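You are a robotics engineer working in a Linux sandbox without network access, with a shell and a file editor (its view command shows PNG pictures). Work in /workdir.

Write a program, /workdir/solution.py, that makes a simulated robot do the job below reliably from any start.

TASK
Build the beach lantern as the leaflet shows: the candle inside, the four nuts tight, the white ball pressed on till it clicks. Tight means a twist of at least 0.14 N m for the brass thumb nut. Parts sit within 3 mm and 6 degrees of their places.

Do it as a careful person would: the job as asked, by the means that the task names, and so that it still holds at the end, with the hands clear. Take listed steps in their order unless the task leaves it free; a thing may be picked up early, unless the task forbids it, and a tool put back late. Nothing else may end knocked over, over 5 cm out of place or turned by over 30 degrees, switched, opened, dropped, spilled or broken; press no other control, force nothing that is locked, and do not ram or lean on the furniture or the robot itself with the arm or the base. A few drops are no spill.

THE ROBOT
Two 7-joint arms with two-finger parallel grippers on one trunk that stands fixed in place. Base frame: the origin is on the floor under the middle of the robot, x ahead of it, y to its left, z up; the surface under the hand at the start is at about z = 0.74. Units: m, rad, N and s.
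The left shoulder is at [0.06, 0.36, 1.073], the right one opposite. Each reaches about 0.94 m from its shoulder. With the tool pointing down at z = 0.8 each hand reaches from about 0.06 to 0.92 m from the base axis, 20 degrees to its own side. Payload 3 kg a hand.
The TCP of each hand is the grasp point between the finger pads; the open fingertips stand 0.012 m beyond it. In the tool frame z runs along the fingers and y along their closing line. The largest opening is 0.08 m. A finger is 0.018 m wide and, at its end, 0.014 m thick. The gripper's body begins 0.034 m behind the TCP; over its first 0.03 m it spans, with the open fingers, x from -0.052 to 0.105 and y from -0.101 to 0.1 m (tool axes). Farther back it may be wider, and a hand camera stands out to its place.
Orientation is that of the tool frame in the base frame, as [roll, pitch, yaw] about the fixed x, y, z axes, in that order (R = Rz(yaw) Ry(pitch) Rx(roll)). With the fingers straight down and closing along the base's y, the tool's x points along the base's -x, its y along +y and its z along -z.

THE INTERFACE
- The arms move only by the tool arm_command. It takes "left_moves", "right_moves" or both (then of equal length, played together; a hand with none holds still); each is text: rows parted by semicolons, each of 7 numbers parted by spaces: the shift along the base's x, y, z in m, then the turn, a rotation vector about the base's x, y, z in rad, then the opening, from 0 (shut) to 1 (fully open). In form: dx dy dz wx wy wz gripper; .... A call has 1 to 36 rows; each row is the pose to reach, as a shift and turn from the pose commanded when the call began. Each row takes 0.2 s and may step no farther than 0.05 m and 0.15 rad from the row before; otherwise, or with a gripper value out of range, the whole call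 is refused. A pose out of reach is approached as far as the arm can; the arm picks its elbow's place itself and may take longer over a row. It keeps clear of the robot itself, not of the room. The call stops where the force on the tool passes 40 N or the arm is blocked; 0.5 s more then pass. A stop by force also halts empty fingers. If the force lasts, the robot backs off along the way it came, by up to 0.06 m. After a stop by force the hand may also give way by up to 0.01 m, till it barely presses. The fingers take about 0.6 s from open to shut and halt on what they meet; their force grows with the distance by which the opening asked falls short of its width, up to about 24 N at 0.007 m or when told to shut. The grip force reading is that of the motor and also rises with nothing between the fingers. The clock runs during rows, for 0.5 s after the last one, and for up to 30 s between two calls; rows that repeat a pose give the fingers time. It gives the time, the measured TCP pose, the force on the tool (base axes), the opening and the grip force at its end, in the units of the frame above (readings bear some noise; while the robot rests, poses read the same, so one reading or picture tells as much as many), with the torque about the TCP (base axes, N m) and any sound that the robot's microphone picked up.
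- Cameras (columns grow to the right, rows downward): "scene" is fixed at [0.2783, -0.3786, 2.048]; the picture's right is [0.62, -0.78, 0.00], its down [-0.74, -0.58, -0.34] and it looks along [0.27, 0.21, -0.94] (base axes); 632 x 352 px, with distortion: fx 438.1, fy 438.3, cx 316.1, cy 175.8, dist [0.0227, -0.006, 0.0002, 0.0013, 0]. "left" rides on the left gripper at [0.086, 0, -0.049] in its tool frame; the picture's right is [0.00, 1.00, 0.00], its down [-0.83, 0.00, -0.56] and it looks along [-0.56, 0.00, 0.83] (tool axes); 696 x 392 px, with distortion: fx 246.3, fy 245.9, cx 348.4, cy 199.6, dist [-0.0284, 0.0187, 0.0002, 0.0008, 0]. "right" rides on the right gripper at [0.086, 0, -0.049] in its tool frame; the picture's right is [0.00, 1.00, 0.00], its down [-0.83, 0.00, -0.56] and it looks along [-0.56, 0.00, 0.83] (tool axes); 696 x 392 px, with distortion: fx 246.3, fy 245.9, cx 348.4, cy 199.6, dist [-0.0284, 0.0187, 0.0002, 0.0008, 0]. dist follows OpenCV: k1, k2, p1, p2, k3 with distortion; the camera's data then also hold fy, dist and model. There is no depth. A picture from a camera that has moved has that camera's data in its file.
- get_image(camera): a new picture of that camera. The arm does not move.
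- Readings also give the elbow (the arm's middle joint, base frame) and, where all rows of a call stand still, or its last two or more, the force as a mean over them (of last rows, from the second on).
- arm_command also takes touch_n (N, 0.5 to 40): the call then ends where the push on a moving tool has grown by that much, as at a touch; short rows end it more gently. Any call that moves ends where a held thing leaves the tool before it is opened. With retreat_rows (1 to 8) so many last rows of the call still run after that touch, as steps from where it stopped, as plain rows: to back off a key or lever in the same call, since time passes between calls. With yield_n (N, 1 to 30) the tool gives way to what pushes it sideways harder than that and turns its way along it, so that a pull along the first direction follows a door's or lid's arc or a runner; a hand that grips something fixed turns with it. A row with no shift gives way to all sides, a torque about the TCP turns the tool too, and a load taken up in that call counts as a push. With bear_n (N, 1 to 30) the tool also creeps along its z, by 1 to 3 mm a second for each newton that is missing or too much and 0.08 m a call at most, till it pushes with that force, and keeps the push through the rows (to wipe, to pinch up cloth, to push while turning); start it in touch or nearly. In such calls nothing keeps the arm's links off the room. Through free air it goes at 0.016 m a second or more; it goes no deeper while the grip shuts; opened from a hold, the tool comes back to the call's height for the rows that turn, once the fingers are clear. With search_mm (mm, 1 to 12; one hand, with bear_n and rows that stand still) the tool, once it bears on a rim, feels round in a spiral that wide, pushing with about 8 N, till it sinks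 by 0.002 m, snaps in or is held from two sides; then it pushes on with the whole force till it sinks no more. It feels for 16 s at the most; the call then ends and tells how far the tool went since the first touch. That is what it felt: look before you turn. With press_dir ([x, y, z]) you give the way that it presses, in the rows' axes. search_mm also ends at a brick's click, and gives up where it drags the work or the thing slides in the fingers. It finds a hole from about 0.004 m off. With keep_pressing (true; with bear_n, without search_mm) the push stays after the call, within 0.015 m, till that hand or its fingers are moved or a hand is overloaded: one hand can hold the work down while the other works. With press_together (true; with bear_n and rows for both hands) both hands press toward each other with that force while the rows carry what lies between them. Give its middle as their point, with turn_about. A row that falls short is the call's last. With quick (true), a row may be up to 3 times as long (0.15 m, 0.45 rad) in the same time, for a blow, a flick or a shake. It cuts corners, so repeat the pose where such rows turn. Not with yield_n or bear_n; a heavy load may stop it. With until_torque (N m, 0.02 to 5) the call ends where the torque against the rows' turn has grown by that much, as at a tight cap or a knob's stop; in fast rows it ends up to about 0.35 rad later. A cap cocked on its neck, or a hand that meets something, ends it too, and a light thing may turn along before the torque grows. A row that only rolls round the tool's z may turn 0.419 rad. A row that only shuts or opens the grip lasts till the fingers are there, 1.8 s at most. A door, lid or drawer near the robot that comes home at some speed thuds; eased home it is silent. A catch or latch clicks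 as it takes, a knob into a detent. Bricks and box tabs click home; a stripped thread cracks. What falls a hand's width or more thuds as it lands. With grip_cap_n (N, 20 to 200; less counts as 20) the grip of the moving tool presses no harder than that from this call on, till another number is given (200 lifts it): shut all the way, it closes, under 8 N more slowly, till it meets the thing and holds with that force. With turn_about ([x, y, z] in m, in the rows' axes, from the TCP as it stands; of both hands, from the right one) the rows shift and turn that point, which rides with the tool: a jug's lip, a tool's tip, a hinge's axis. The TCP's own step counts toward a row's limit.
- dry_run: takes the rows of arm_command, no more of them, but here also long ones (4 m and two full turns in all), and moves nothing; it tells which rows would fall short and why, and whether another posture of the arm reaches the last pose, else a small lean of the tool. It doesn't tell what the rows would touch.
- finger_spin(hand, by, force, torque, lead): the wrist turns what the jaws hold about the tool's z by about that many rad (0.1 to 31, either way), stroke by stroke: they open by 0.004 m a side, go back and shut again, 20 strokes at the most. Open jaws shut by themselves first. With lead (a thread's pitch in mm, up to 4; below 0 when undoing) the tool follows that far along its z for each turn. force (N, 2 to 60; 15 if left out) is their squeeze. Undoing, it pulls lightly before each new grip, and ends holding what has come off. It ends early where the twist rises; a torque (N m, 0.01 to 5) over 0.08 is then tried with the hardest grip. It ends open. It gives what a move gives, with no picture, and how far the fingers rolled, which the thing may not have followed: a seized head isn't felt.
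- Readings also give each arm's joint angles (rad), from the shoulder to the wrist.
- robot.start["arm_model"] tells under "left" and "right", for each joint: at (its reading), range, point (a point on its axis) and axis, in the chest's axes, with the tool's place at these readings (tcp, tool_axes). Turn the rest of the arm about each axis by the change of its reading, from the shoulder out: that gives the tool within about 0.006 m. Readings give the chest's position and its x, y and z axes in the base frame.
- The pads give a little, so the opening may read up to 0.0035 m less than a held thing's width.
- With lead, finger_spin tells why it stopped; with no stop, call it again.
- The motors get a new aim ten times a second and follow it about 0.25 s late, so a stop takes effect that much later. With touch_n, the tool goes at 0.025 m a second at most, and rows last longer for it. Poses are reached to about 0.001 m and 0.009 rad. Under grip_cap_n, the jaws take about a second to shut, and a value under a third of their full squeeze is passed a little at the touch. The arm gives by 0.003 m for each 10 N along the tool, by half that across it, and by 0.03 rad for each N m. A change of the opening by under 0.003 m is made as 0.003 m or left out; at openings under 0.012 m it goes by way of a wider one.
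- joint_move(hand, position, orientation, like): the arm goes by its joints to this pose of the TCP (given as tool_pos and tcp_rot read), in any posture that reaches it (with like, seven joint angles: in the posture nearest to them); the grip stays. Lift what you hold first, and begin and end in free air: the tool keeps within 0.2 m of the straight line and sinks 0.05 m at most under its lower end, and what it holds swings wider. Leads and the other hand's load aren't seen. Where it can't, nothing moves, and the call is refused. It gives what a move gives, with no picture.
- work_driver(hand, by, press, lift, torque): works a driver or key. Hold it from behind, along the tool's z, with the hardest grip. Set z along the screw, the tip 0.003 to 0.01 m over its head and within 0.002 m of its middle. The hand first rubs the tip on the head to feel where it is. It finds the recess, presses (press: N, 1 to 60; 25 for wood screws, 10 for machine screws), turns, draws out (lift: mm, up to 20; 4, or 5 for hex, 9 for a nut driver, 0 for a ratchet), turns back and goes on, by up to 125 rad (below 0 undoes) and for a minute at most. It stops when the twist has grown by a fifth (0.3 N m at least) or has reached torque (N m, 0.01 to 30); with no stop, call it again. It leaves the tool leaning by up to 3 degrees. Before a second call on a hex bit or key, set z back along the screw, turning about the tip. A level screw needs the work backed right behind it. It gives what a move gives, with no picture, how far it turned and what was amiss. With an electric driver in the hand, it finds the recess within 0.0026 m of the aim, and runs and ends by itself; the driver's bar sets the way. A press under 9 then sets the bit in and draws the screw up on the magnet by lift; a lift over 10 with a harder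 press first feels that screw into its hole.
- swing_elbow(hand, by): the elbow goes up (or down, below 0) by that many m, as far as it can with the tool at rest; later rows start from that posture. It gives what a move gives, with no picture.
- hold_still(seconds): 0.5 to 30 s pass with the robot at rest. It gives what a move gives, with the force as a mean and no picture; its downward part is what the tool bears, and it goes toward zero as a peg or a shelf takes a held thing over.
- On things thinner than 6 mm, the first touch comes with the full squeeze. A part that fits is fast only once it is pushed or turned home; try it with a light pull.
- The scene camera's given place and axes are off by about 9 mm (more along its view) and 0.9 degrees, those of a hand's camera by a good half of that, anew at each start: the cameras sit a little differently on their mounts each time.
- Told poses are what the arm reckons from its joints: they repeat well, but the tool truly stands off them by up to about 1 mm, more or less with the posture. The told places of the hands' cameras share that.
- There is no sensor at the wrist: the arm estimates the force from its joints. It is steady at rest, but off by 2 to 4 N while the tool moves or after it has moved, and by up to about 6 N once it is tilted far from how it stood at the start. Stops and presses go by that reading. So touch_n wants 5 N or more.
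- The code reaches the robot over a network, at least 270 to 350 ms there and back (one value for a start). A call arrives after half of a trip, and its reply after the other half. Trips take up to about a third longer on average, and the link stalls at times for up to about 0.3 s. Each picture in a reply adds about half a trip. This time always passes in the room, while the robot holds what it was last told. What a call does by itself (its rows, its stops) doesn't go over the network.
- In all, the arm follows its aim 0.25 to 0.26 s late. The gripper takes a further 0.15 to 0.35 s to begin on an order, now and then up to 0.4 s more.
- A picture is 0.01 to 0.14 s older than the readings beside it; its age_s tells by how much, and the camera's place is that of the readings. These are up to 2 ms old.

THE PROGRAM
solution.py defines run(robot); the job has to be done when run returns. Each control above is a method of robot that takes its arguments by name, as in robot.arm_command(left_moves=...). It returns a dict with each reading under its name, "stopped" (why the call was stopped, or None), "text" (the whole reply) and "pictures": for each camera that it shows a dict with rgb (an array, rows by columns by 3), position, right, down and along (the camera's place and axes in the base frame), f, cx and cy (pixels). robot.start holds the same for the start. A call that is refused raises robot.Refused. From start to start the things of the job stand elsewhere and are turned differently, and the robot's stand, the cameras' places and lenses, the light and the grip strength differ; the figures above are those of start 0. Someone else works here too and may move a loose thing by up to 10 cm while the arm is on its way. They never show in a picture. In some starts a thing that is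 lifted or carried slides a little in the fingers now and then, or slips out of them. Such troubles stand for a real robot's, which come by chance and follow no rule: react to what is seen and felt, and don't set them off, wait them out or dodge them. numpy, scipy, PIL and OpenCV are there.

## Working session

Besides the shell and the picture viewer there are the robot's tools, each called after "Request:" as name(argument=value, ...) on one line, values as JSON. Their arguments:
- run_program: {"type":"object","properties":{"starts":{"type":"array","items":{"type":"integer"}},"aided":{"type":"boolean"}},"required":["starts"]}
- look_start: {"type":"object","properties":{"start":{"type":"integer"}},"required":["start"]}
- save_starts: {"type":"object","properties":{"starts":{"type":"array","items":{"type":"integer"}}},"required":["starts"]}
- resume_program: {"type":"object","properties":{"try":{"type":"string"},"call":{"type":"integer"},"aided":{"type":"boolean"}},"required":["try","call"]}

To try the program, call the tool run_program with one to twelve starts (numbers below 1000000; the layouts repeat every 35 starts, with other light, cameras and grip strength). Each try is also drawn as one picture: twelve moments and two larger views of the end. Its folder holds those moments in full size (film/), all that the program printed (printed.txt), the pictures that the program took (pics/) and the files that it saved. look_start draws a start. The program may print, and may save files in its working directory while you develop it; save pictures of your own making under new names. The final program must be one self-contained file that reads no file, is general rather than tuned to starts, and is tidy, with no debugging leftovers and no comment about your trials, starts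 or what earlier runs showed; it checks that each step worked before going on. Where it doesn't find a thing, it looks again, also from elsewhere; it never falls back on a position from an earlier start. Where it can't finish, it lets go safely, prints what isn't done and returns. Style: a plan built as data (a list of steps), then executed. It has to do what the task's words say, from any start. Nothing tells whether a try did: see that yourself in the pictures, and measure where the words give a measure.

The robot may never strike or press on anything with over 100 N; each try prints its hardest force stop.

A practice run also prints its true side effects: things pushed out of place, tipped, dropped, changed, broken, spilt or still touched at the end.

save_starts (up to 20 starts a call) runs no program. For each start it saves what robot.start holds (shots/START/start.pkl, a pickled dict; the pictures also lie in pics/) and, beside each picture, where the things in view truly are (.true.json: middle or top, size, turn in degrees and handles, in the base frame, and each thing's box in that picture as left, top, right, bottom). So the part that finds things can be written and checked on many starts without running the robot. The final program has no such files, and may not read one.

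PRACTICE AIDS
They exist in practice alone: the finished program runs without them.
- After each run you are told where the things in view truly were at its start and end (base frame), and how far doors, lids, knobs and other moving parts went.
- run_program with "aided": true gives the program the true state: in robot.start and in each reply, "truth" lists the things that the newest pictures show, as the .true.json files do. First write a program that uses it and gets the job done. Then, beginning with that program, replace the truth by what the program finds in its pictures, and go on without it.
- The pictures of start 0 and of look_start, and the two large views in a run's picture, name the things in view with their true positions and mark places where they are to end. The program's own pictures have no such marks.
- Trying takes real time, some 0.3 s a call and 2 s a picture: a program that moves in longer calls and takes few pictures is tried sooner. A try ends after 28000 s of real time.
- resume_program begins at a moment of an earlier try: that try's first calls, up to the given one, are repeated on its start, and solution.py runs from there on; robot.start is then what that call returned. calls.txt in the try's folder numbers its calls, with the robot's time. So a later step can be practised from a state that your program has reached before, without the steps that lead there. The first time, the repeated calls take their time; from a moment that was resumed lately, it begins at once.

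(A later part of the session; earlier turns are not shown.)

```bash
cd /workdir; cat src/40_arm.py src/50_scene.py
```

```text
# ---------------------------------------------------------------------------------------------
# The arms
# ---------------------------------------------------------------------------------------------

PITCH_MM = 0.8
TIGHTENING_TORQUE = 0.22


class Arm:
    """One arm, with what is known of its tool and its camera."""

    def __init__(self, robot, name):
        self.robot, self.name = robot, name
        self.side = 1 if name == "left" else -1
        self.shoulder = np.array([0.06, 0.36 * self.side, 1.073])
        self.home = stance((0.38, 0.38 * self.side, 1.05))
        self.mount_error = np.eye(4)
        self.wood = unit(np.array([1.0, 0.62, 0.27]))
        self.bias = np.eye(4)
        self.opening = FULL_OPENING
        self.held = None
        self.source = None      # the tool pose at which it took what it holds
        self.heard = ""
        self.note(robot.start)
        self.tool = self.reading

    def note(self, reply):
        self.reply = reply
        self.reading = pose(reply[self.name + "_tool_pos"],
                            Rotation.from_euler("xyz", reply[self.name + "_tcp_rot"]).as_matrix())
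        self.gap = reply[self.name + "_finger_gap"]
        self.elbow = np.array(reply[self.name + "_elbow"])
        self.heard += reply.get("heard") or ""

    def look(self):
        """Takes a picture; its camera data also tell best where the tool stands."""
        view = View(self.robot.get_image(camera=self.name)["pictures"][self.name], self)
        self.tool = view.tool
        self.bias = inverse(self.reading) @ view.tool
        return view

    def azimuth(self, tool):
        return np.arctan2(*(tool[:3, 3] - self.shoulder)[1::-1])

    def wrist_turn(self, tool):
        """How far the wrist is turned from the middle of its range."""
        yaw = np.arctan2(-tool[0, 1], tool[1, 1])
        return wrapped(yaw - self.azimuth(tool) + self.side * QUARTER / 2)

    def stretch(self, tool):
        """Distance from the shoulder to the wrist."""
        axis = tool[:3, 2]
        flange = tool[:3, 3] - 0.207 * axis - self.shoulder
        return np.linalg.norm(flange - 0.088 * unit(flange - axis * (flange @ axis)))

    def strain(self, tool):
        """How awkward a pose is, and the way up from it; infinite where the arm can't take it."""
        stretch = max(self.stretch(tool), self.stretch(shifted(tool, (0.99 - tool[2, 3]) * UP)))
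        wrist = abs(self.wrist_turn(tool))
        lean = tool[:2, 2]
        outward, sideways = lean @ turn(self.azimuth(tool) * UP)[:2, :2]
        if (stretch > 0.71 or self.stretch(tool) < 0.25 or wrist > 2.65
                or outward < -0.16 or abs(sideways) > 0.45 or self.side * tool[1, 3] < -0.16):
            return np.inf
        return 15 * max(0, stretch - 0.65) + 0.12 * max(0, wrist - 0.8) ** 2 + 2.5 * np.linalg.norm(lean) + abs(sideways)

    def vantage(self, place, height):
        """A point at the height, about over a place, that is within easy reach and away from the walls."""
        x, y = min(place[0, 3], 0.74), self.side * np.clip(self.side * place[1, 3], -0.13, 0.4)
        offset = np.array([x, y]) - self.shoulder[:2]
        return np.append(self.shoulder[:2] + unit(offset) * np.clip(np.linalg.norm(offset), 0.46, 0.7), height)

    def line(self, start, goal, step):
        """Poses from start to goal, no farther apart than step; the wrist keeps to its range."""
        yaws = [self.wrist_turn(p) + self.azimuth(p) - self.side * QUARTER / 2 for p in (start, goal)]
        lean, last_lean = (turn(-yaw * UP) @ p[:3, :3] for yaw, p in zip(yaws, (start, goal)))
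        swing, shift = turn_vector(last_lean @ lean.T), goal[:3, 3] - start[:3, 3]
        angle = np.hypot(yaws[1] - yaws[0], np.linalg.norm(swing))
        count = max(1, int(np.ceil(max(np.linalg.norm(shift) / step, angle / 0.13))))
        return [pose(start[:3, 3] + k * shift,
                     turn((yaws[0] + k * (yaws[1] - yaws[0])) * UP) @ turn(k * swing) @ lean)
                for k in np.arange(1, count + 1) / count]

    def play(self, poses, **options):
        """Runs one call through the poses and tells whether it was stopped."""
        rows = [(*(p[:3, 3] - self.tool[:3, 3]), *turn_vector(p[:3, :3] @ self.tool[:3, :3].T),
                 self.opening / FULL_OPENING) for p in poses]
        text = "; ".join(" ".join(f"{value:.5f}" for value in row) for row in rows)
        self.note(self.robot.arm_command(**{self.name + "_moves": text}, **options))
        stopped = bool(self.reply["stopped"])
        self.tool = self.reading @ self.bias if stopped or "bear_n" in options else poses[-1]
        return stopped

    def follow(self, poses, **options):
        """Runs through any number of poses and tells whether it was stopped."""
        while poses:
            turned_by = np.cumsum([np.linalg.norm(turn_vector(b[:3, :3] @ a[:3, :3].T))
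                                   for a, b in zip([self.tool] + poses, poses[:36])])
            count = int((turned_by < 3).sum())
            if self.play(poses[:count], **options):
                return True
            poses = poses[count:]
        return False

    def go(self, *goals, step=0.04, first=()):
        """Moves through free air along straight lines, resting at each goal."""
        poses = list(first)
        for goal in goals:
            poses += self.line(poses[-1] if poses else self.tool, goal, step) + [goal]
        if self.follow(poses):
            raise Trouble(f"the {self.name} hand was stopped on its way")
        if np.linalg.norm((self.reading @ self.bias - self.tool)[:3, 3]) > 0.006:
            self.tool = self.reading @ self.bias
            raise Trouble(f"the {self.name} hand fell short")

    def lift_elbow(self):
        """Brings the elbow back up if it has sunk aside, where the forearm could meet a wall."""
        aside = unit(np.cross(UP, carry(self.tool, -0.207 * UP) - self.shoulder))
        if abs((self.elbow - self.shoulder) @ aside) > 0.045:
            self.note(self.robot.swing_elbow(hand=self.name, by=0.3))

    def aim(self, place):
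        """The tool pose that brings the held part into a place.

        The wrist can't make very small turns, so then the part's underside alone is aimed.
        """
        tool = place @ inverse(self.held.place)
        if np.linalg.norm(turn_vector(tool[:3, :3] @ self.tool[:3, :3].T)) < 0.012:
            return pose(place[:3, 3] - self.tool[:3, :3] @ self.held.place[:3, 3], self.tool[:3, :3])
        return tool

    def holds(self):
        """Whether the fingers still have what they took."""
        return self.held is not None and 0.4 * self.held.kind.width < self.gap < self.held.kind.width + 0.005

    def feel(self, goal, step=0.004, force=6):
        """Moves gently to the goal and tells whether it touched something on the way."""
        return self.follow(self.line(self.tool, goal, step) + [goal], touch_n=force)

    def set_fingers(self, opening):
        self.opening = opening
        self.play([self.tool])

    def spin(self, angle):
        """Screws the nut between the fingers down, and rolls the open hand back.

        Gives the angle that the fingers went, and whether the nut grew tight.
        """
        rotation = self.tool[:3, :3]
        self.note(self.robot.finger_spin(hand=self.name, by=angle, force=25, torque=TIGHTENING_TORQUE, lead=PITCH_MM))
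        rolled, tight = abs(self.reply.get("fingers rolled", 0)), "torque asked for" in (self.reply["stopped"] or "")
        self.opening = NUT.opening
        self.look()
        self.go(pose(self.tool[:3, 3], rotation))
        return rolled, tight


# ---------------------------------------------------------------------------------------------
# What stands where, and how much room that leaves
# ---------------------------------------------------------------------------------------------

FILLED = 0.2


class Clutter:
    """Bodies, each a solid with its pose, made ready for clearance checks."""

    def __init__(self, bodies):
        self.bodies = [(solid, inverse(place)) for solid, place in bodies]
        wires = [carry(place, solid.wire) for solid, place in bodies]
        self.boxes = np.array([(wire.min(axis=0), wire.max(axis=0)) for wire in wires])
        self.points = np.vstack(wires)

    def room(self, other, frame, most=0.03):
        """The gap between these bodies and the others, which are placed at the frame."""
        return min(self.gap_to(carry(frame, other.points), most),
                   other.gap_to(carry(inverse(frame), self.points), most))

    def gap_to(self, points, most):
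        points = points[((points > self.boxes.min(axis=(0, 1)) - most) & (points < self.boxes.max(axis=(0, 1)) + most)).all(axis=1)]
        if len(points):
            near = ((self.boxes[:, 0] - most < points.max(axis=0)) & (self.boxes[:, 1] + most > points.min(axis=0))).all(axis=1)
            for k in np.flatnonzero(near):
                solid, into = self.bodies[k]
                most = min(most, solid.distance(carry(into, points)).min())
        return most


def fixed_together(solids):
    return [(solid, np.eye(4)) for solid in solids]


class Scene:
    """The lantern so far, base first, and the loose parts and the fixtures, as last seen."""

    def __init__(self):
        self.lantern, self.loose, self.fixtures = [], [], []
        self.bounds = None
        self.failed = []        # tool poses from which a part could not be taken

    def furnish(self, views):
        """Finds the table's edges, the leaflet and the walls."""
        front, right, left = table_bounds(views)
        leaflet = find_leaflet(views)
        back = leaflet[0, 3] + 0.2
        self.bounds = (front, back - 0.01), (right, left)
        self.fixtures = Part(LEAFLET, leaflet).bodies() + fixed_together(
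            [box((front, back), (right - 0.1, right - 0.005), (TABLE, 1.3)),
             box((back, back + 0.1), (right, left), (TABLE, 1.3))])
        strip = find_strip(views, leaflet)
        if strip is not None:
            self.fixtures += Part(STRIP, strip).bodies()

    def add_racks(self):
        """Takes the racks to lie under the rows of posts and panes."""
        for kind, half_width, overhang, height in ((POST, 0.018, 0.03, 0.01), (PANE, 0.057, 0.03, 0.02)):
            row = np.array([part.place[:2, 3] for part in self.of_kind(kind)])
            if len(row) > 1:
                along = np.linalg.svd(row - row.mean(axis=0))[2][0]
                self.fixtures.append((slab(np.ptp(row @ along) / 2 + overhang, half_width, 0, height),
                                      upright(*row.mean(axis=0), TABLE, np.arctan2(along[1], along[0]))))

    def identify(self, views, held=()):
        """Finds the lantern and the loose parts afresh; each hides its place from those after it."""
        if self.lantern:
            self.find_lantern(views, [np.eye(4)], self.lantern_guesses(views))
        self.loose = []
        bodies = self.fixtures[:1] + [body for part in self.lantern for body in part.bodies()]
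        for kind in (BASE, FRAME, POST, PANE, HOOD, CANDLE, CUP, NUT, BALL):
            missing = self.missing(kind, held)
            for place in find(views, kind, missing, self.bounds, bodies) if missing else []:
                if not self.on_lantern(place):
                    self.loose.append(Part(kind, place))
                    bodies = bodies + self.loose[-1].bodies() * (kind is not FRAME)

    def missing(self, kind, held=()):
        return kind.count - sum(part.kind is kind for part in [*self.lantern, *self.loose, *held])

    def on_lantern(self, place):
        return bool(self.lantern) and np.abs((inverse(self.origin) @ place)[:2, 3]).max() < 0.06

    def lantern_guesses(self, views):
        """Moves that would bring the lantern's uppermost blue plate to where such a plate shows."""
        plate = [part for part in self.lantern if part.kind.tint == "blue"][-1]
        for _, place in candidates(views, replace(plate.kind, rest=plate.place[2, 3] - TABLE), self.bounds)[:3]:
            yield from (way @ inverse(level(plate.place)) for way in ways_round(plate.kind, place))

    def find_lantern(self, views, likely, unlikely):
        """Corrects the lantern's place, starting from guesses at how it has been moved."""
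        def attempt(change):
            parts = [Part(part.kind, change @ part.place) for part in self.lantern]
            near = sorted(views, key=lambda view: apart(view.camera, parts[0].place))[:4]
            correction, fit = refine_together(near, [part for part in parts if part.kind is not PANE], parts[0].place,
                                              (0.005, 0.005, 0.06), (8, 5, 3, 2, 1.5), parts)
            return fit.share - 0.02 * abs(yaw_of(change)), correction @ change

        results = [attempt(change) for change in likely]
        if max(share for share, _ in results) < 0.62:
            results += [attempt(change) for change in unlikely]
        share, change = max(results, key=lambda pair: pair[0])
        if share < 0.42:
            raise Trouble("the lantern is not to be seen")
        self.move_lantern(change)

    def shows_filled(self, views, seat):
        """Whether the views show a part in the seat."""
        _, fit = refine(views, seat.kind, self.origin @ seat.place, (0.001, 0.001, 0.001, FIXED, FIXED, FIXED),
                        (3, 2, 1.5), [body for part in self.lantern if part is not seat.part for body in part.bodies()])
        return fit.share > FILLED

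    def begin_lantern(self, base):
        self.loose.remove(base)
        base.place = upright(*base.place[:2, 3], TABLE, yaw_of(base.place))
        self.lantern = [base] + [Part(ROD, base.place @ upright(*rod, 0)) for rod in RODS]

    def move_lantern(self, change):
        for part in self.lantern:
            part.place = change @ part.place

    @property
    def origin(self):
        """The frame in which the seats are given."""
        return self.lantern[0].place

    def of_kind(self, kind):
        return [part for part in self.loose if part.kind is kind]

    def top(self):
        """The height of the tallest part."""
        return max([TABLE + ROD_TOP] + [part.place[2, 3] + part.kind.shape.height for part in self.lantern])

    def bodies(self, without=None):
        return self.fixtures + [body for part in self.lantern + self.loose if part is not without for body in part.bodies()]

    def misgiving(self, tool):
        """How often a part could not be taken from about this pose."""
        return sum(apart(tool, other) < 0.015 and np.abs(tool - other).max() < 0.4 for other in self.failed)
```

```bash
cd /workdir; cat src/55_planning.py src/90_run.py dev/95_dev.py
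```

```text
# ---------------------------------------------------------------------------------------------
# Choosing grips, places and ways
# ---------------------------------------------------------------------------------------------

HAND_BODY = Clutter(fixed_together(HAND))


class Judge:
    """Rates tool poses for taking or leaving one part: lower is better, infinite won't do."""

    def __init__(self, scene, part):
        self.clutter = Clutter(scene.bodies(without=part))
        self.fingers = Clutter(fixed_together(finger_solids(part.kind.opening)))
        self.known = {}

    def rate(self, arm, tool):
        key = (arm, (tool.round(4) + 0.0).tobytes())
            self.known[key] = arm.strain(tool)
            if self.known[key] < np.inf:
                self.known[key] += self.crowding(tool)

    def crowding(self, tool):
        room = min(self.clutter.room(HAND_BODY, tool), carry(tool, HAND_BODY.points)[:, 2].min() - TABLE)
        if room < 0.004:
            return np.inf
        finger_room = self.clutter.room(self.fingers, shifted(tool, 0.003 * UP), 0.012)
        return np.inf if finger_room < 0.002 else 20 * max(0, 0.02 - room) + 40 * (0.012 - finger_room)


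@dataclass
class Transfer:
    """Which arm takes which part by which grip, and the pose in which it leaves it."""

    cost: float
    arm: Arm
    part: Part
    grip: np.ndarray
    goal: np.ndarray


def best_transfer(scene, arms, parts, grips, goals):
    """The easiest way to bring one of the parts, by one of the grips, into one of the poses, or None."""
    best = Transfer(np.inf, None, None, None, None)
    for part in parts:
        judge = Judge(scene, part)
        takes = [(arm.strain(level(part.place) @ grip), arm, grip) for arm in arms for grip in grips]
        for strain, arm, grip in sorted(takes, key=lambda take: take[0]):
            if strain >= best.cost:
                break
            tool = level(part.place) @ grip
            cost = judge.rate(arm, tool) + 10 * np.linalg.norm(grip[:2, 3]) + scene.misgiving(tool)
            for goal in goals if cost < best.cost else []:
                total = cost + judge.rate(arm, goal @ grip) + 0.1 * abs(arm.wrist_turn(goal @ grip) - arm.wrist_turn(tool))
                if total < best.cost:
                    best = Transfer(total, arm, part, grip, goal)
    return best if best.arm else None


def best_righting(scene, arms, part):
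    """The best way to tip a toppled part toward upright, so that it drops onto its foot when let go, or None."""
    judge = Judge(scene, part)
    leaves = [stance(spot[:3, 3] + 0.018 * UP, yaw, tilt)
              for spot in free_spots(scene, part) for yaw in np.arange(12) * np.pi / 6 for tilt in TILTS]
    best = Transfer(np.inf, None, None, None, None)
    for arm, half_turns, askew, tilt in itertools.product(arms, (0, 1), (0, 0.15, -0.15, 0.3, -0.3), TILTS):
        take = stance(part.middle, np.arctan2(*part.place[1::-1, 2]) + half_turns * np.pi + askew, tilt)
        take = take @ pose(min(0, (part.middle[2] - TABLE - lowest_grip(tilt)) / np.cos(tilt)) * UP)
        cost = judge.rate(arm, take) + 3 * abs(askew) + scene.misgiving(take)
        grip = inverse(part.place) @ take
        for leave in leaves if cost < best.cost else []:
            goal = leave @ inverse(grip)
            total = cost + judge.rate(arm, leave) + 7 * np.arccos(min(1, abs(goal[2, 2])))
            if total < best.cost:
                best = Transfer(total, arm, part, grip, resting(part.kind, goal))
    return best if best.arm else None


def free_spots(scene, part, site=None):
    """A few places on the table, not far off, with room all round for a small part."""
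    (front, _), (right, left) = scene.bounds
    points = grid(TABLE, (max(front + 0.08, 0.38), 0.74), (right + 0.16, left - 0.1), 0.02).reshape(-1, 3)
    reach = np.linalg.norm(part.kind.shape.wire[:, :2], axis=1).max()
    bodies = scene.bodies(without=part) + ([] if site is None else Part(BASE, site).bodies())
    others = np.vstack([carry(place, solid.wire) for solid, place in bodies])
    tall = others[:, 2] > TABLE + 0.04
    room, hand_room = (cKDTree(some[:, :2]).query(points[:, :2])[0] for some in (others, others[tall]))
    cost = (np.linalg.norm(points - part.place[:3, 3], axis=1)
            + 8 * np.maximum(0, 0.05 + reach - room) + 4 * np.maximum(0, 0.12 - hand_room))
    spots = []
    for k in np.argsort(cost):
        spot = pose(points[k])
        if len(spots) < 6 and room[k] > max(reach + 0.025, 0.065) and all(apart(spot, other) > 0.05 for other in spots):
            spots.append(spot)
    return spots


def building_sites(scene, base):
    """Poses for the base, best first, each with the small parts that are in the way there."""
    small = [part for part in scene.loose if part.kind.turns == 0]
    heavy = Clutter(scene.fixtures + [body for part in scene.loose if part not in [base, *small] for body in part.bodies()])
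    plate = BASE.shape.solids[0]
    footprint = Clutter(fixed_together([plate]))
    radii = np.array([part.kind.shape.wire[:, 0].max() for part in small])
    centres = np.array([part.place[:3, 3] for part in small]) + 0.01 * UP
    front = scene.bounds[0][0]
    here = level(base.place)
    places = [here] + [upright(*point, yaw) for point in grid(TABLE, (0.44, 0.64), (-0.1, 0.06), 0.01).reshape(-1, 3)
                       for yaw in yaw_of(here) + np.arange(-3, 3) * QUARTER / 6]
    sites = []
    for place in places:
        rods = carry(place, square(0.047, 0))
        reach = np.hypot(rods[:, 0] - 0.06, np.abs(rods[:, 1]) + 0.36).max()
        if reach < 0.75 and np.abs(rods[:, 1]).max() < 0.15 and rods[:, 0].min() > front + 0.05:
            room = heavy.room(footprint, place, 0.06)
            gaps = plate.distance(carry(inverse(place), centres)) - radii
            if room > (0.012 if place is not here else -np.inf):
                cost = (10 * max(0, reach - 0.7) + 20 * (0.06 - room) + 0.3 * (place is not here)
                        + 3 * np.linalg.norm(place[:2, 3] - (0.52, -0.02))
                        + np.interp(gaps, (0.03, 0.06), (0.7, 0)).sum())
                sites.append((cost, place, [part for part, gap in zip(small, gaps) if gap < 0.03]))
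    return [site[1:] for site in sorted(sites, key=lambda site: site[0])]


def clear_way(scene, arm, goal, floor):
    """Waypoints up, across and down to the goal, with all that the hand holds above the floor."""
    held = arm.held.bodies() if arm.held else []
    hand = Clutter(fixed_together(HAND + finger_solids(arm.opening)) + held)
    clutter = Clutter(scene.bodies())
    ends = arm.tool, goal
    hang = max(end[2, 3] - carry(end, hand.points)[:, 2].min() for end in ends)
    lowest = max(floor + hang, min(end[2, 3] for end in ends))
    for margin in (0.02, 0.008, 0.003):
        for height in np.arange(lowest, 1.12, 0.02):
            first, last = (shifted(end, max(0, height - end[2, 3]) * UP) for end in ends)
            needed = min(margin, *(0.8 * clutter.room(hand, end) for end in (first, last)))
            for back in (0, 0.08, 0.16) if needed > min(margin, 0.009) - 1e-6 else ():
                turning = [shifted(end, -back * heading(arm.azimuth(end))) for end in (first, last)]
                way = [first] + turning * (back > 0) + [last]
                poses = [p for a, b in zip(way, way[1:]) for p in arm.line(a, b, 0.02)]
                if all(clutter.room(hand, p) >= needed for p in poses):
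                    return way + [goal]
    raise Trouble(f"there is no clear way for the {arm.name} hand")


# ---------------------------------------------------------------------------------------------
# The plan, in the leaflet's order
# ---------------------------------------------------------------------------------------------

TRIES = 5


def plan():
    """The steps, each with what it does in words, its action and the action's arguments."""
    cup = Seat(CUP, pose(0.017 * UP), BASE_TOP, (BASE, 1))
    candle = Seat(CANDLE, pose(0.0185 * UP), 0.035, (CUP, 1))
    posts = [Seat(POST, upright(*rod, 0.016, (k + 2) * QUARTER), ROD_TOP, (ROD, 1)) for k, rod in enumerate(RODS)]
    panes = [Seat(PANE, upright(0, 0, BASE_TOP, k * QUARTER) @ pose((0, 0.047, 0)), 0.12, (POST, 2)) for k in range(4)]
    frame = Seat(FRAME, pose(0.12 * UP), ROD_TOP, (ROD, 4), sight=0.04, aside=-0.026)
    nuts = [Seat(NUT, pose((*RODS[k], 0.13)), ROD_TOP, (ROD, 1), proud=0.0063, straight=True, sight=0.018)
            for k in (0, 2, 1, 3)]
    hood = Seat(HOOD, pose(0.123 * UP), 0.13, (FRAME, 1))
    ball = Seat(BALL, pose(0.1686 * UP), 0.179, (HOOD, 1), proud=0.005, straight=True)
    return [
        ("look over the table", Builder.survey),
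        ("bring the base within reach", Builder.place_base),
        ("set the cup into the base", Builder.insert, cup),
        ("stand the candle in the cup", Builder.insert, candle),
        *[(f"slide post {k} over its rod", Builder.insert, post) for k, post in enumerate(posts, 1)],
        *[(f"slide pane {k} into its grooves", Builder.insert, pane) for k, pane in enumerate(panes, 1)],
        ("lay the top frame on", Builder.insert, frame),
        *[(f"screw nut {k} on", Builder.screw_on, nut) for k, nut in enumerate(nuts, 1)],
        *[(f"tighten nut {k}", Builder.tighten, nut) for k, nut in enumerate(nuts, 1)],
        ("set the hood into the frame", Builder.insert, hood),
        ("set the ball on the hood's pin", Builder.insert, ball),
        ("press the ball till it clicks", Builder.press_home, ball),
        ("take the hands away", Builder.withdraw),
    ]


def carry_out(robot, builder, name, action, *arguments):
    """Does a step, looking anew before each further try; tells whether it got done."""
    for attempt in range(TRIES):
        try:
            if attempt:
                builder.look_again()
            action(builder, *arguments)
            return True
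        except (Trouble, robot.Refused) as trouble:
            print(f"Could not {name}: {trouble}.")
    return False


def run(robot):
    builder = Builder(robot)
    steps = plan()
    for k, step in enumerate(steps):
        if not carry_out(robot, builder, *step):
            carry_out(robot, builder, *steps[-1])
            print("Not done: " + "; ".join(name for name, *_ in steps[k:-1] or steps[-1:]) + ".")
            return
    print("The lantern is built.")


# ---- dev harness ----
import pickle, base64, zlib, time, traceback
np.set_printoptions(precision=4, suppress=True, linewidth=200)
KINDS = {k.name: k for k in (BASE, ROD, CUP, CANDLE, POST, PANE, FRAME, NUT, HOOD, BALL, LEAFLET, STRIP)}
RESUME = None
STOP_AFTER = None
DEV = dict(calls=0, t=0.0, fits=[], states={})

def log(*a):
    with open("log.txt", "a") as f:
        print("[%d %.0f]" % (DEV["calls"], DEV["t"]), *a, file=f)

class Counted:
    def __init__(s, robot): s.robot = robot; s.start = robot.start; s.Refused = robot.Refused
    def __getattr__(s, name):
        def call(**k):
            r = getattr(s.robot, name)(**k); DEV["calls"] += 1; DEV["t"] = r.get("t", DEV["t"])
            if name == "get_image":
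                for p in r["pictures"].values(): p["call"] = DEV["calls"]
            else:
                h = k.get("hand") or ("left" if "left_moves" in k else "right")
                opts = {a: b for a, b in k.items() if not a.endswith("_moves")}
                extra = {a: b for a, b in r.items() if not a.startswith(("left", "right", "chest", "stopped")) and a not in ("t", "text", "pictures", "truth")}
                DEV.setdefault("trace", []).append((DEV["calls"], h, name, r[h + "_tool_pos"], r[h + "_tcp_rot"], r[h + "_elbow"], r[h + "_joint angles"], r[h + "_contact_force"], r[h + "_finger_gap"]))
                for key in [key for key in extra if key.startswith(("hardest", "stops so far"))]:
                    if DEV.get(key) == extra[key]: del extra[key]
                    else: DEV[key] = extra[key]
                if set(opts) - {"touch_n"} or r.get("stopped") or extra:
                    why = r.get("stopped") or ""
                    log(h[0].upper(), "" if name == "arm_command" else name, opts if opts != {"touch_n": 6} else "", mm(r[h + "_tool_pos"]), "F", mm(r[h + "_contact_force"], 1),
                        "gap", r[h + "_finger_gap"], "TOUCH" if "as much as was asked" in why else why, extra or "")
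            if "truth" in r: DEV["truth"] = r["truth"]
            return r
        return call

_view_init = View.__init__
def _vi(self, picture, arm):
    _view_init(self, picture, arm); self.call = picture.get("call")
View.__init__ = _vi

def mm(v, k=1e3): return ",".join("%g" % (round(x * k, 1) + 0.0) for x in v)
def six(m): return mm(m[:3, 3]) + " " + mm(np.degrees(turn_vector(m[:3, :3])), 1)
def vinfo(v): return (v.call, v.arm.name, v.gap, v.arm.mount_error, v.arm.wood)
_refine, _refine_held = refine, refine_held
def refine(views, kind, place, spreads, windows=(5, 3, 2, 1.5), bodies=()):
    out, fit = _refine(views, kind, place, spreads, windows, bodies)
    if len(views) < 4 and DEV.get("on") and not DEV.get("quiet"):
        DEV["fits"].append(("stand", [vinfo(v) for v in views], kind.name, place, out))
        log("f%d" % (len(DEV["fits"]) - 1), kind.name, mm(out[:3, 3]), "y%.1f" % np.degrees(yaw_of(out)), "d%.1f" % (1e3 * apart(place, out)), "sh %.2f" % fit.shares[-1], fit.count)
    return out, fit
def refine_held(view, kind, place):
    out, fit = _refine_held(view, kind, place)
    DEV["fits"].append(("held", [vinfo(view)], kind.name, view.tool @ place, view.tool @ out))
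    log("f%d" % (len(DEV["fits"]) - 1), "held", kind.name, "d", six(out @ inverse(place)), "sh %.2f" % fit.share, fit.count, "gap", view.gap)
    return out, fit
_together = refine_together
def refine_together(views, parts, about, spreads, windows, around):
    change, fit = _together(views, parts, about, spreads, windows, around)
    DEV["fits"].append(("group", [vinfo(v) for v in views], [(p.kind.name, change @ p.place) for p in parts], [(p.kind.name, p.place) for p in around if p not in parts], None))
    w = change @ about
    if not DEV.get("quiet"): log("f%d" % (len(DEV["fits"]) - 1), "lantern" if spreads[0] > 0.002 else "guide", mm(w[:2, 3]), "y%.1f" % np.degrees(yaw_of(w)), "d", mm((w - about)[:2, 3]), "sh %.2f" % fit.share, fit.count)
    return change, fit
_identify = Scene.identify
def _id(self, views, held=()):
    on = DEV.get("on"); DEV["on"] = False
    _identify(self, views, held); DEV["on"] = on
    DEV.setdefault("surveys", []).append([vinfo(v) for v in views])
    log("FOUND", " ".join("%s:%.0f,%.0f" % (p.kind.name[-4:], *p.place[:2, 3] * 1e3) for p in self.loose))
Scene.identify = _id
def _quiet(f, tell):
    def g(*a):
        q = DEV.get("quiet"); DEV["quiet"] = True
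        try: out = f(*a)
        finally: DEV["quiet"] = q
        if not q and DEV.get("on"): tell(out, *a)
        return out
    return g
refine_nut = _quiet(refine_nut, lambda out, views, *a: len(views) < 4 and log("nut axis z %.2f sh %.2f dark %.2f" % (out[0][2, 2], out[1].share, bore_darkness(views, out[0]))))
Scene.find_lantern = _quiet(Scene.find_lantern, lambda out, sc, *a: log("f%d" % (len(DEV["fits"]) - 1), "LANTERN", mm(sc.origin[:2, 3]), "y%.1f" % np.degrees(yaw_of(sc.origin))))
_offer = Builder.offer
def _of(self, seat):
    arm = _offer(self, seat); log("PROUD %s %.1f" % (seat.kind.name, 1e3 * (arm.tool[2, 3] - DEV["seated"][2, 3]))); return arm
Builder.offer = _of
_filled = Scene.shows_filled
def _fi(self, views, seat):
    DEV["quiet"] = True
    place = self.origin @ seat.place
    out, fit = _refine(views, seat.kind, place, (0.001, 0.001, 0.001, FIXED, FIXED, FIXED), (3, 2, 1.5), [b for p in self.lantern for b in p.bodies()])
    DEV["fits"].append(("stand", [vinfo(v) for v in views], seat.kind.name, place, out))
    ok = _filled(self, views, seat); DEV["quiet"] = False
    log("f%d" % (len(DEV["fits"]) - 1), "FILLED", seat.kind.name, ok, "%.2f" % fit.share, np.round(fit.shares, 2), fit.count, "d", mm((out - place)[:3, 3])); return ok
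Scene.shows_filled = _fi
_line_up = Builder.line_up
def _lu(self, *a):
    s = _line_up(self, *a); DEV["seated"] = s; log("seated", mm(s[:3, 3]), "left to go", mm((s[:3, 3] - a[0].tool[:3, 3])[:2]), "rot", mm(np.degrees(turn_vector(s[:3, :3] @ a[0].tool[:3, :3].T)), 1), a[3] if any(a[3]) else ""); return s
Builder.line_up = _lu

def dump_state(b):
    sc = b.scene
    P = lambda p: {**vars(p), "kind": p.kind.name}
    return dict(arms=[{k: v for k, v in vars(a).items() if k not in ("robot", "reply", "held")} for a in b.arms],
                loose=[P(p) for p in sc.loose], lantern=[P(p) for p in sc.lantern],
                fixtures=[(s.corners, p) for s, p in sc.fixtures],
                overviews=b.overviews, rest={k: v for k, v in vars(sc).items() if k not in ("loose", "lantern", "fixtures")})
def load_state(b, d):
    sc = b.scene
    P = lambda p: Part(**{**p, "kind": KINDS[p["kind"]]})
    for a, v in zip(b.arms, d["arms"]): vars(a).update(v)
    sc.loose = [P(p) for p in d["loose"]]; sc.lantern = [P(p) for p in d["lantern"]]
    sc.fixtures = [(Solid(c), p) for c, p in d["fixtures"]]; vars(sc).update(d["rest"]); b.overviews = d.get("overviews", 1)

def _wrap(k, name, action):
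    def step(b, *args):
        log("STEP", k, name)
        try:
            action(b, *args)
            DEV["states"][k + 1] = (DEV["calls"], dump_state(b))
        except Exception as e:
            log("RAISED", repr(e) if isinstance(e, Trouble) else traceback.format_exc()); raise
        finally:
            DEV["on"] = True
            pickle.dump(DEV, open("dev.pkl", "wb"))
    return step
_plan, _run = plan, run
def run(robot):
    steps = [(name, _wrap(k, name, action), *rest) for k, (name, action, *rest) in enumerate(_plan())]
    first = 0
    if RESUME:
        first, calls, state = pickle.loads(zlib.decompress(base64.b64decode(RESUME)))
        DEV["calls"] = calls; DEV["on"] = True
        init = Builder.__init__
        def resumed(self, robot):
            init(self, robot); load_state(self, state)
            for _, _, *rest in steps[:first]:
                for seat in rest:
                    seat.part = min((p for p in self.scene.lantern if p.kind is seat.kind), key=lambda p: apart(p.place, self.scene.origin @ seat.place))
        Builder.__init__ = resumed
    globals()["plan"] = lambda: steps[first:STOP_AFTER] + steps[-1:] * bool(STOP_AFTER)
    _run(Counted(robot))
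    log("END")
```

```bash
cd /workdir; cat src/60_steps.py
```

```text
# ---------------------------------------------------------------------------------------------
# The steps
# ---------------------------------------------------------------------------------------------

LOOKOUTS = {"left": ((0.38, 0.05), (0.68, 0.05), (0.68, 0.2), (0.68, 0.35), (0.38, 0.3)),
            "right": ((0.38, -0.17), (0.68, -0.17), (0.72, -0.38), (0.38, -0.38))}
VARIATIONS = ((0, 0, 0), (0.03, 0.04, 0.25), (-0.03, 0.02, -0.25))                      # ahead, inward, yaw
CIRCUIT = ((0, 0, 0), (-1.4, 0, 0), (0, 0.3, 0.06), (1.4, 0, 0), (0, -0.4, 0.03))       # yaw, tilt, set back
NUDGES = ((0, 0), (0, 0), (0.001, 0), (-0.001, 0), (0, 0.0008), (0, -0.0008))           # along the tool's x and y
HOVER = 0.06
FREE_THREAD = 34        # how far a nut turns on its rod before it nears the frame


@dataclass(eq=False)
class Seat:
    """Where a part belongs."""

    kind: Kind
    place: np.ndarray           # in the base's frame
    entry: float                # height of its underside where it first meets the lantern
    guides: tuple               # the kind of part that it has to meet, and how many of the nearest
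    proud: float = 0.0018       # how far above its place a light push may leave it
    straight: bool = False      # whether the fingers have to point straight down
    sight: float = 0.028        # how far above the entry it lets the camera see the guides
    aside: float = 0.0          # how far along the tool's x it is held out of the way for that
    part: Part = None           # the part that fills it

    @property
    def grips(self):
        return [grip for grip in self.kind.grips if not self.straight or grip[2, 2] < -0.999]

    @property
    def depth(self):
        return self.entry - self.place[2, 3]


class Builder:
    """The robot at work on the lantern."""

    def __init__(self, robot):
        self.arms = [Arm(robot, "left"), Arm(robot, "right")]
        self.scene = Scene()
        self.overviews = 0
        self.offered = None     # the seat over which a part was last held

    # Getting about

    def steer(self, arm, goal, floor=None):
        arm.lift_elbow()
        if self.scene.fixtures:
            arm.go(*clear_way(self.scene, arm, goal, floor or self.scene.top() + 0.02))
        else:
            arm.go(goal)

    def park(self, but=None):
        for arm in self.arms:
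            if arm is not but and apart(arm.tool, arm.home) > 0.01:
                self.steer(arm, arm.home)

    def travel(self, arm, goal, floor=None):
        self.park(but=arm)
        self.steer(arm, goal, floor)

    def rise(self, arm):
        """Goes straight up, gently at first, till the hand and its load are above all parts."""
        hang = arm.held.kind.shape.height + 0.012 if arm.held else 0.015
        lift = self.scene.top() + 0.02 + hang - arm.tool[2, 3]
        if lift > 0.002:
            gentle = arm.line(arm.tool, shifted(arm.tool, min(lift, 0.03) * UP), 0.01)
            arm.go(shifted(arm.tool, lift * UP), step=0.03, first=gentle)

    # Looking

    def tour(self, arm, stances):
        """Takes a picture from each of the stances, which are above everything."""
        if not arm.held:
            arm.opening = FULL_OPENING
        views = []
        for tool in stances:
            self.travel(arm, tool)
            views.append(arm.look())
        return views

    def overview(self):
        """Pictures of the whole table, from other places than the last time."""
        ahead, inward, yaw = VARIATIONS[self.overviews % len(VARIATIONS)]
        self.overviews += 1
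        return [view for arm in self.arms for view in self.tour(
            arm, [stance((x + ahead, y - arm.side * inward, 1.05), yaw) for x, y in LOOKOUTS[arm.name]])]

    def circuit(self, arm, place, height, steps=CIRCUIT):
        """Pictures of one place from several sides."""
        centre = arm.vantage(place, height)
        azimuth = arm.azimuth(pose(centre))
        return self.tour(arm, [stance(centre - back * heading(azimuth), azimuth + yaw, tilt) for yaw, tilt, back in steps])

    def survey(self):
        """Calibrates the hand cameras on the blue plates, and finds the fixtures and the parts."""
        views = self.overview()
        for arm in self.arms:
            arm.wood = unit(np.median([view.wood for view in views if view.arm is arm], axis=0))
        plates = [(kind, likeliest(views, kind, ((0.3, 1.0), (-0.6, 0.36)))) for kind in (BASE, FRAME)]
        for arm in reversed(self.arms):
            views += self.circuit(arm, plates[0][1], 0.93)
        if calibrate(views, plates).share < 0.7:
            raise Trouble("the pictures don't agree with each other")
        self.scene.furnish(views)
        self.scene.identify(views)
        self.scene.add_racks()

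    def look_again(self):
        """Gets the hands clear and finds everything anew."""
        for arm in self.arms:
            if arm.held and not arm.holds():
                self.let_go(arm)
            self.rise(arm)
        if self.scene.fixtures:
            self.scene.identify(self.overview(), self.in_hand())

    def in_hand(self):
        return [arm.held for arm in self.arms if arm.held]

    def loose(self, kind):
        parts = self.scene.of_kind(kind)
        if not parts:
            raise Trouble(f"no {kind.name} is to be seen")
        return parts

    def confirm(self, views, part):
        """Corrects a loose part's place from close by."""
        bodies = self.scene.bodies(without=part)
        place, fit = refine(views, part.kind, part.place, (0.004, 0.004, *part.play), (8, 5, 3, 2, 1.5), bodies)
        if fit.shares[-1] < 0.4:
            raise Trouble(f"the {part.kind.name} is not where it was")
        if part.kind is NUT and abs(refine_nut(views, place, bodies)[0][:3, 2] @ place[:3, 2]) < 0.93:
            raise Trouble("the nut does not lie as it did")
        part.place = place

    def check_hold(self, arm):
        """Measures how the part sits in the fingers; gives the picture."""
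        if not arm.holds():
            raise Trouble(f"the {arm.held.kind.name} is not in the fingers")
        view = arm.look()
        arm.held.place, _ = refine_held(view, arm.held.kind, arm.held.place)
        return view

    def sight_seat(self, view, seat):
        """Corrects the lantern's place from a picture, and gives the seat's by its guides."""
        scene = self.scene
        around = scene.lantern + ([Part(view.held.kind, view.tool @ view.arm.held.place)] if view.held else [])
        change, fit = refine_together([view], [part for part in scene.lantern if part.kind is not PANE], scene.origin,
                                      (0.003, 0.003, 0.02), (6, 4, 3, 2, 1.5), around)
        if fit.share < 0.4:
            raise Trouble("the lantern is not where it was")
        scene.move_lantern(change)
        place = scene.origin @ seat.place
        kind, count = (seat.kind, 1) if seat.part else seat.guides
        guides = sorted((part for part in scene.lantern if part.kind is kind), key=lambda part: apart(part.place, place))
        change, _ = refine_together([view], guides[:count], place, (0.001, 0.001, 0.01 if count > 1 else FIXED),
                                    (3, 2, 1.5), around)
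        return change @ place

    def follow_lantern(self, arm, seat):
        """Finds the lantern after the hand round a nut may have dragged it; gives the angle that it turned."""
        view = arm.look()
        before, nut = self.scene.origin, (self.scene.origin @ seat.place)[:2, 3]
        guesses = [upright(*view.tool[:2, 3], 0, angle) @ pose((*-nut, 0)) for angle in np.arange(0.16, -1.2, -0.08)]
        self.scene.find_lantern([view], guesses[1:4], guesses[:1] + guesses[4:])
        return abs(yaw_of(self.scene.origin @ inverse(before)))

    # Handling loose parts

    def pick(self, transfer):
        arm, part = transfer.arm, transfer.part
        arm.opening = part.kind.opening
        self.travel(arm, shifted(part.settled @ transfer.grip, HOVER * UP))
        views = []
        for height in (0.02, 0):
            views.append(arm.look())
            self.confirm(views, part)
            tool = part.settled @ transfer.grip
            if arm.feel(shifted(tool, height * UP)):
                self.scene.failed.append(tool)
                raise Trouble(f"the hand met something on its way to the {part.kind.name}")
        arm.set_fingers(0)
        self.scene.loose.remove(part)
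        arm.held, arm.source = Part(part.kind, inverse(transfer.grip)), tool
        if not arm.holds():
            self.scene.failed.append(tool)
            raise Trouble(f"the fingers missed the {part.kind.name}")

    def let_go(self, arm):
        arm.set_fingers(arm.held.kind.opening)
        arm.held = None

    def set_down(self, arm, tool):
        """Lowers the held part at about the tool pose till it is borne, and leaves it there."""
        self.travel(arm, shifted(tool, 0.035 * UP), TABLE + 0.035)
        arm.feel(shifted(tool, -0.004 * UP), step=0.002)
        self.let_go(arm)
        self.rise(arm)

    def put_back(self):
        for arm in self.arms:
            if arm.held:
                self.set_down(arm, arm.source)

    def move(self, part, spots):
        """Stands a part in one of the spots on the table."""
        goals = [way for spot in spots for way in ways_round(part.kind, spot)]
        transfer = best_transfer(self.scene, self.arms, [part], part.kind.grips, goals)
        if not part.kind.turns and (transfer is None or transfer.cost > 4):
            transfer = best_transfer(self.scene, self.arms, [part], cramped_grips(part.kind), goals)
        if transfer is None:
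            raise Trouble(f"the {part.kind.name} can't be reached")
        self.pick(transfer)
        self.set_down(transfer.arm, transfer.goal @ transfer.grip)
        part.place = transfer.goal
        self.scene.loose.append(part)
        self.confirm([transfer.arm.look()], part)

    def stand_up(self, part):
        transfer = best_righting(self.scene, self.arms, part)
        if transfer is None:
            raise Trouble(f"the toppled {part.kind.name} can't be reached")
        self.pick(transfer)
        self.set_down(transfer.arm, transfer.goal @ transfer.grip)
        self.look_again()

    def fetch(self, seat):
        """Picks up a part for the seat, unless a hand has one; gives the arm and the part's way round."""
        scene = self.scene
        for _ in range(4):
            place = scene.origin @ seat.place
            goals = ways_round(seat.kind, place)
            for arm in self.arms:
                if arm.held:
                    judge = Judge(scene, arm.held)
                    cost, k = min((judge.rate(arm, goal @ inverse(arm.held.place)), k) for k, goal in enumerate(goals))
                    if cost < np.inf and (not seat.straight or arm.held.place[2, 2] < -0.998):
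                        return arm, inverse(place) @ goals[k]
                    self.put_back()
                    self.look_again()
            parts = self.loose(seat.kind)
            transfer = best_transfer(scene, self.arms, [part for part in parts if part.stands], seat.grips, goals)
            if transfer:
                self.pick(transfer)
                self.rise(transfer.arm)
                return transfer.arm, inverse(place) @ transfer.goal
            if parts[0].stands:
                self.move(parts[0], free_spots(scene, parts[0]))
            else:
                self.stand_up(parts[0])
        raise Trouble(f"no grip on the {seat.kind.name} suits its place")

    # Working on the lantern

    def line_up(self, arm, seat, way, nudge):
        """Brings the held part to just above its entry; gives the tool pose that would seat it."""
        place = self.scene.origin @ seat.place
        seated = place @ way @ inverse(arm.held.place) @ pose((seat.aside, 0, 0))
        self.travel(arm, shifted(seated, (self.scene.top() + seat.sight + 0.002 - place[2, 3]) * UP))
        self.offered = seat
        for height, aside in ((seat.sight, seat.aside), (0.006, 0)):
            place = self.sight_seat(self.check_hold(arm), seat)
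            seated = arm.aim(place @ way) @ pose((nudge[0] + aside, nudge[1], 0))
            if arm.feel(shifted(seated, (seat.depth + height) * UP)):
                raise Trouble(f"the {seat.kind.name} met something above its place")
        arm.look()
        return arm.aim(place @ way) @ pose((*nudge, 0))

    def offer(self, seat):
        """Lowers a part into the seat as far as a light push takes it; gives the arm that holds it."""
        arm, way = self.fetch(seat)
        for nudge in NUDGES:
            seated = self.line_up(arm, seat, way, nudge)
            if not arm.feel(shifted(seated, (seat.depth - 0.006) * UP), step=0.0015):
                arm.feel(shifted(seated, -0.006 * UP), step=0.003, force=10)
            if arm.look().tool[2, 3] - seated[2, 3] < seat.proud:
                return arm
            arm.go(shifted(arm.tool, (seated[2, 3] + seat.depth + 0.02 - arm.tool[2, 3]) * UP), step=0.008)
        raise Trouble(f"the {seat.kind.name} won't go in")

    def accept(self, views, seat):
        """Counts the seat's part to the lantern, if the views show it there."""
        if self.scene.shows_filled(views, seat):
            seat.part = Part(seat.kind, self.scene.origin @ seat.place)
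            self.scene.lantern.append(seat.part)

    def is_filled(self, seat):
        """Whether the seat has its part; looks, if the part has gone missing over it."""
        if not seat.part and self.offered is seat and self.scene.missing(seat.kind, self.in_hand()):
            place = self.scene.origin @ seat.place
            arm = min(self.arms, key=lambda arm: np.linalg.norm(arm.shoulder - place[:3, 3]))
            self.accept(self.circuit(arm, place, self.scene.top() + 0.07, CIRCUIT[::2]), seat)
        return seat.part is not None

    def leave(self, arm, seat):
        """Takes the open hand off a part, and checks that the part has stayed in its seat."""
        arm.go(shifted(arm.tool, 0.012 * UP), step=0.006)
        views = [arm.look()]
        self.rise(arm)
        self.accept(views + [arm.look()], seat)
        if not seat.part:
            raise Trouble(f"the {seat.kind.name} does not show in its place")

    def hover(self, seat, height, opening):
        """Brings the handier hand straight down to a height over the origin of a seat's part."""
        judge = Judge(self.scene, seat.part)
        cost, arm, tool = min(((judge.rate(arm, tool), arm, tool) for arm in self.arms for tool in
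                               (stance(seat.part.place[:3, 3] + height * UP, yaw) for yaw in np.arange(24) * np.pi / 12)),
                              key=lambda option: option[0])
        if cost == np.inf:
            raise Trouble(f"the {seat.kind.name} can't be reached")
        arm.opening = FULL_OPENING / 2
        self.travel(arm, shifted(tool, 0.04 * UP))
        for above in (0.02, 0):
            place = self.sight_seat(arm.look(), seat)
            arm.opening = arm.opening if above else opening
            if arm.feel(pose(place[:3, 3] + (height + above) * UP, tool[:3, :3])):
                raise Trouble(f"the hand met something on its way to the {seat.kind.name}")
        return arm

    # The steps of the plan

    def place_base(self):
        """Brings the base to where both hands reach all of it."""
        scene = self.scene
        if self.in_hand():
            self.put_back()
            self.look_again()
        base = self.loose(BASE)[0]
        for site, in_the_way in building_sites(scene, base)[:1]:
            for part in in_the_way:
                self.move(part, free_spots(scene, part, site))
            if apart(site, base.place) > 0.001:
                self.move(base, [site])
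            return scene.begin_lantern(base)
        raise Trouble("there is no room to build in")

    def insert(self, seat):
        if not self.is_filled(seat):
            arm = self.offer(seat)
            self.let_go(arm)
            self.leave(arm, seat)

    def screw_on(self, seat):
        """Runs a nut down its rod till it is just short of the frame."""
        if self.is_filled(seat):
            return
        arm = self.offer(seat)
        arm.held = None
        remaining = FREE_THREAD
        for _ in range(4):
            rolled, tight = arm.spin(min(remaining, 18))
            remaining -= rolled
            if tight or remaining < 0.5:
                break
        self.follow_lantern(arm, seat)
        self.leave(arm, seat)

    def tighten(self, seat):
        """Turns a nut by short strokes till it has been found tight twice in a row."""
        arm = self.hover(seat, lowest_grip(0) + 0.0005, NUT.opening)
        tight_before = False
        for _ in range(20):
            rolled, tight = arm.spin(1.0)
            if self.follow_lantern(arm, seat) > 0.4:
                raise Trouble("the lantern turns with the nut")
            if tight and tight_before and rolled < 0.3:
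                return self.rise(arm)
            tight_before = tight
        raise Trouble("the nut does not grow tight")

    def press_home(self, seat):
        """Presses on the ball with the shut fingertips till it clicks."""
        def clicked():
            return any("snap" in arm.heard for arm in self.arms)

        if not clicked():
            arm = self.hover(seat, seat.kind.shape.height + 0.024, 0)
            for force in (28, 36):
                if not clicked():
                    arm.feel(shifted(arm.tool, -0.03 * UP), step=0.0015, force=force)
            self.rise(arm)
        if not clicked():
            raise Trouble("no click was heard")

    def withdraw(self):
        """Puts back whatever a hand holds, and takes the hands away."""
        for arm in self.arms:
            if arm.held and not arm.holds():
                self.let_go(arm)
            self.rise(arm)
        self.put_back()
        self.park()
```

```bash
cd /workdir; ls runs runs/018_start64 runs/018_start64/film; cat tools/lg.sh; cat tools/show.py; wc runs/018_start*/log.txt; grep -n "STEP\|RAISED" runs/018_start64/log.txt | cut -c1-160 | head -70
```

```text
runs:
002_start1
004_start0
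005_start0
006_start0
007_start0
007_start1
007_start11
007_start21
007_start3
007_start9
008_start10
008_start13
008_start16
008_start19
008_start22
008_start25
008_start27
008_start29
008_start30
008_start32
008_start4
008_start7
009_start16
009_start21
009_start30
009_start4
010_start16
010_start3
010_start30
010_start4
011_start16
011_start3
011_start30
011_start4
012_start30
013_start30
014_start30
015_start12
015_start14
015_start15
015_start17
015_start18
015_start2
015_start5
015_start6
015_start8
016_start20
016_start23
016_start24
016_start26
016_start28
016_start29
016_start31
016_start33
016_start34
017_start0
018_start35
018_start40
018_start64

runs/018_start64:
calls.txt
dev.pkl
film
film.png
log.txt
pics
printed.txt
solution.py

runs/018_start64/film:
00_0s.png
01_53s.png
02_132s.png
03_188s.png
04_299s.png
05_472s.png
06_726s.png
07_946s.png
08_1169s.png
09_1365s.png
10_1681s.png
11_2043s.png
#!/bin/bash
# lg.sh RUN [tail lines] [grep]
sed 's/arm_command//; s/{.touch_n.: 6}//; s/stop: None//; s/ {}//; s/stop: stopped in row \([0-9]*\) ([a-z]* hand): the force on the tool changed by as much as was asked/TOUCH \1/; s/  */ /g; s/\[ /[/g; s/-0\. /0 /g; s/\b0\. /0 /g' /workdir/runs/$1/log.txt | grep -E "${3:-.}" | tail -${2:-20} | cut -c1-${W:-220}
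"""show.py RUN fit [fit ...]   overlays; 'cNNN' shows a whole picture"""
exec(open('/workdir/tools/data.py').read())
KINDS={k.name:k for k in (BASE,ROD,CUP,CANDLE,POST,PANE,FRAME,NUT,HOOD,BALL)}
def dev(run): return pickle.load(open(f'/workdir/runs/{run}/dev.pkl','rb'))
def getview(run,info):
    call,name,gap,me,wood=info; a=FakeArm(name); a.gap=gap; a.mount_error=me; a.wood=wood
    v=from_png(picfile(run,call),a); v.call=call; return v
def picfile(run,call):
    calls=[int(l.split()[0]) for l in open(f'/workdir/runs/{run}/calls.txt') if 'get_image' in l]
    files=sorted((f for f in glob.glob(f'/workdir/runs/{run}/pics/*t.png') if '/000_' not in f),key=lambda f:int(f.split('/')[-1].split('_')[0]))
    return files[calls.index(call)-len(calls)]
def dots(v,P,size=440):
    c=np.round((P.min(0)+P.max(0))/2); half=int(np.ptp(P,axis=0).max()/2+14); scale=size/(2*half+1)
    im=cv2.resize(cv2.getRectSubPix(np.clip(bgr(v)*1.2,0,255).astype('u1'),(2*half+1,2*half+1),tuple(c.astype(float))),(size,size),interpolation=cv2.INTER_CUBIC)
    for p in P: cv2.circle(im,tuple((((p-c+half+0.5)*scale-0.5)*4).round().astype(int)),4,(255,0,255),-1,cv2.LINE_AA,2)
    return rot(im)
def tile(v,K,pl,size=440):
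    s=Sighting(v,K.shape,lambda x:inverse(v.camera)@pl); P=s.predict(None)
    c=np.round((P.min(0)+P.max(0))/2); half=int(np.ptp(P,axis=0).max()/2+12)
    return cv2.resize(overlay(v,[(K.shape,pl)],half,size/(2*half+1),centre=c),(size,size))
if __name__=='__main__':
    ims=[];L=[]
    for a in sys.argv[1:]:
        if '_' in a: run=a; D=dev(run); continue
        if a[0]=='c': ims.append(rot(cv2.imread(picfile(run,int(a[1:])))))
        elif D['fits'][int(a)][0]=='group':
            how,infos,parts,around,_=D['fits'][int(a)]; v=getview(run,infos[-1]); P=[Part(KINDS[n],p) for n,p in parts]; A=P+[Part(KINDS[n],p) for n,p in around]
            px=np.vstack([Sighting(v,q.kind.shape,lambda x:inverse(v.camera)@q.place,[b for o in A if o is not q and o.kind is not BASE for b in o.bodies()]).predict(None) for q in P])
            ims.append(dots(v,px))
        else:
            how,infos,kind,p0,p1=D['fits'][int(a)]; ims.append(tile(getview(run,infos[-1]),KINDS[kind],p1))
        L.append(run[-2:]+':'+a)
    mont(ims,'/workdir/view/a.png',2 if any(i.shape[1]>500 for i in ims) else 3,1.0,L)
  459  5544 34017 runs/018_start35/log.txt
  251  2764 16219 runs/018_start40/log.txt
  631  7178 43119 runs/018_start64/log.txt
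 1341 15486 93355 total
1:[0 0] STEP 0 look over the table
5:[43 74] STEP 1 bring the base within reach
15:[67 152] STEP 2 set the cup into the base
28:[87 191] STEP 3 stand the candle in the cup
41:[108 232] STEP 4 slide post 1 over its rod
54:[130 275] STEP 5 slide post 2 over its rod
76:[162 332] STEP 6 slide post 3 over its rod
89:[184 378] STEP 7 slide post 4 over its rod
91:[185 382] RAISED Trouble('the right hand was stopped on its way')
96:[208 426] STEP 7 slide post 4 over its rod
109:[231 480] STEP 8 slide pane 1 into its grooves
123:[253 526] STEP 9 slide pane 2 into its grooves
174:[320 635] RAISED Trouble("the pane won't go in")
177:[341 673] STEP 9 slide pane 2 into its grooves
227:[404 792] RAISED Trouble("the pane won't go in")
230:[425 833] STEP 9 slide pane 2 into its grooves
280:[487 957] RAISED Trouble("the pane won't go in")
283:[508 999] STEP 9 slide pane 2 into its grooves
333:[571 1133] RAISED Trouble("the pane won't go in")
336:[591 1173] STEP 9 slide pane 2 into its grooves
379:[646 1297] STEP 10 slide pane 3 into its grooves
392:[668 1344] STEP 11 slide pane 4 into its grooves
443:[735 1456] RAISED Trouble("the pane won't go in")
447:[756 1493] STEP 11 slide pane 4 into its grooves
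496:[817 1602] RAISED Trouble("the pane won't go in")
498:[837 1644] STEP 11 slide pane 4 into its grooves
548:[900 1757] RAISED Trouble("the pane won't go in")
551:[920 1797] STEP 11 slide pane 4 into its grooves
600:[982 1923] RAISED Trouble("the pane won't go in")
603:[1003 1964] STEP 11 slide pane 4 into its grooves
629:[1034 2034] RAISED Trouble('the left hand was stopped on its way')
630:[1034 2034] STEP 24 take the hands away
```

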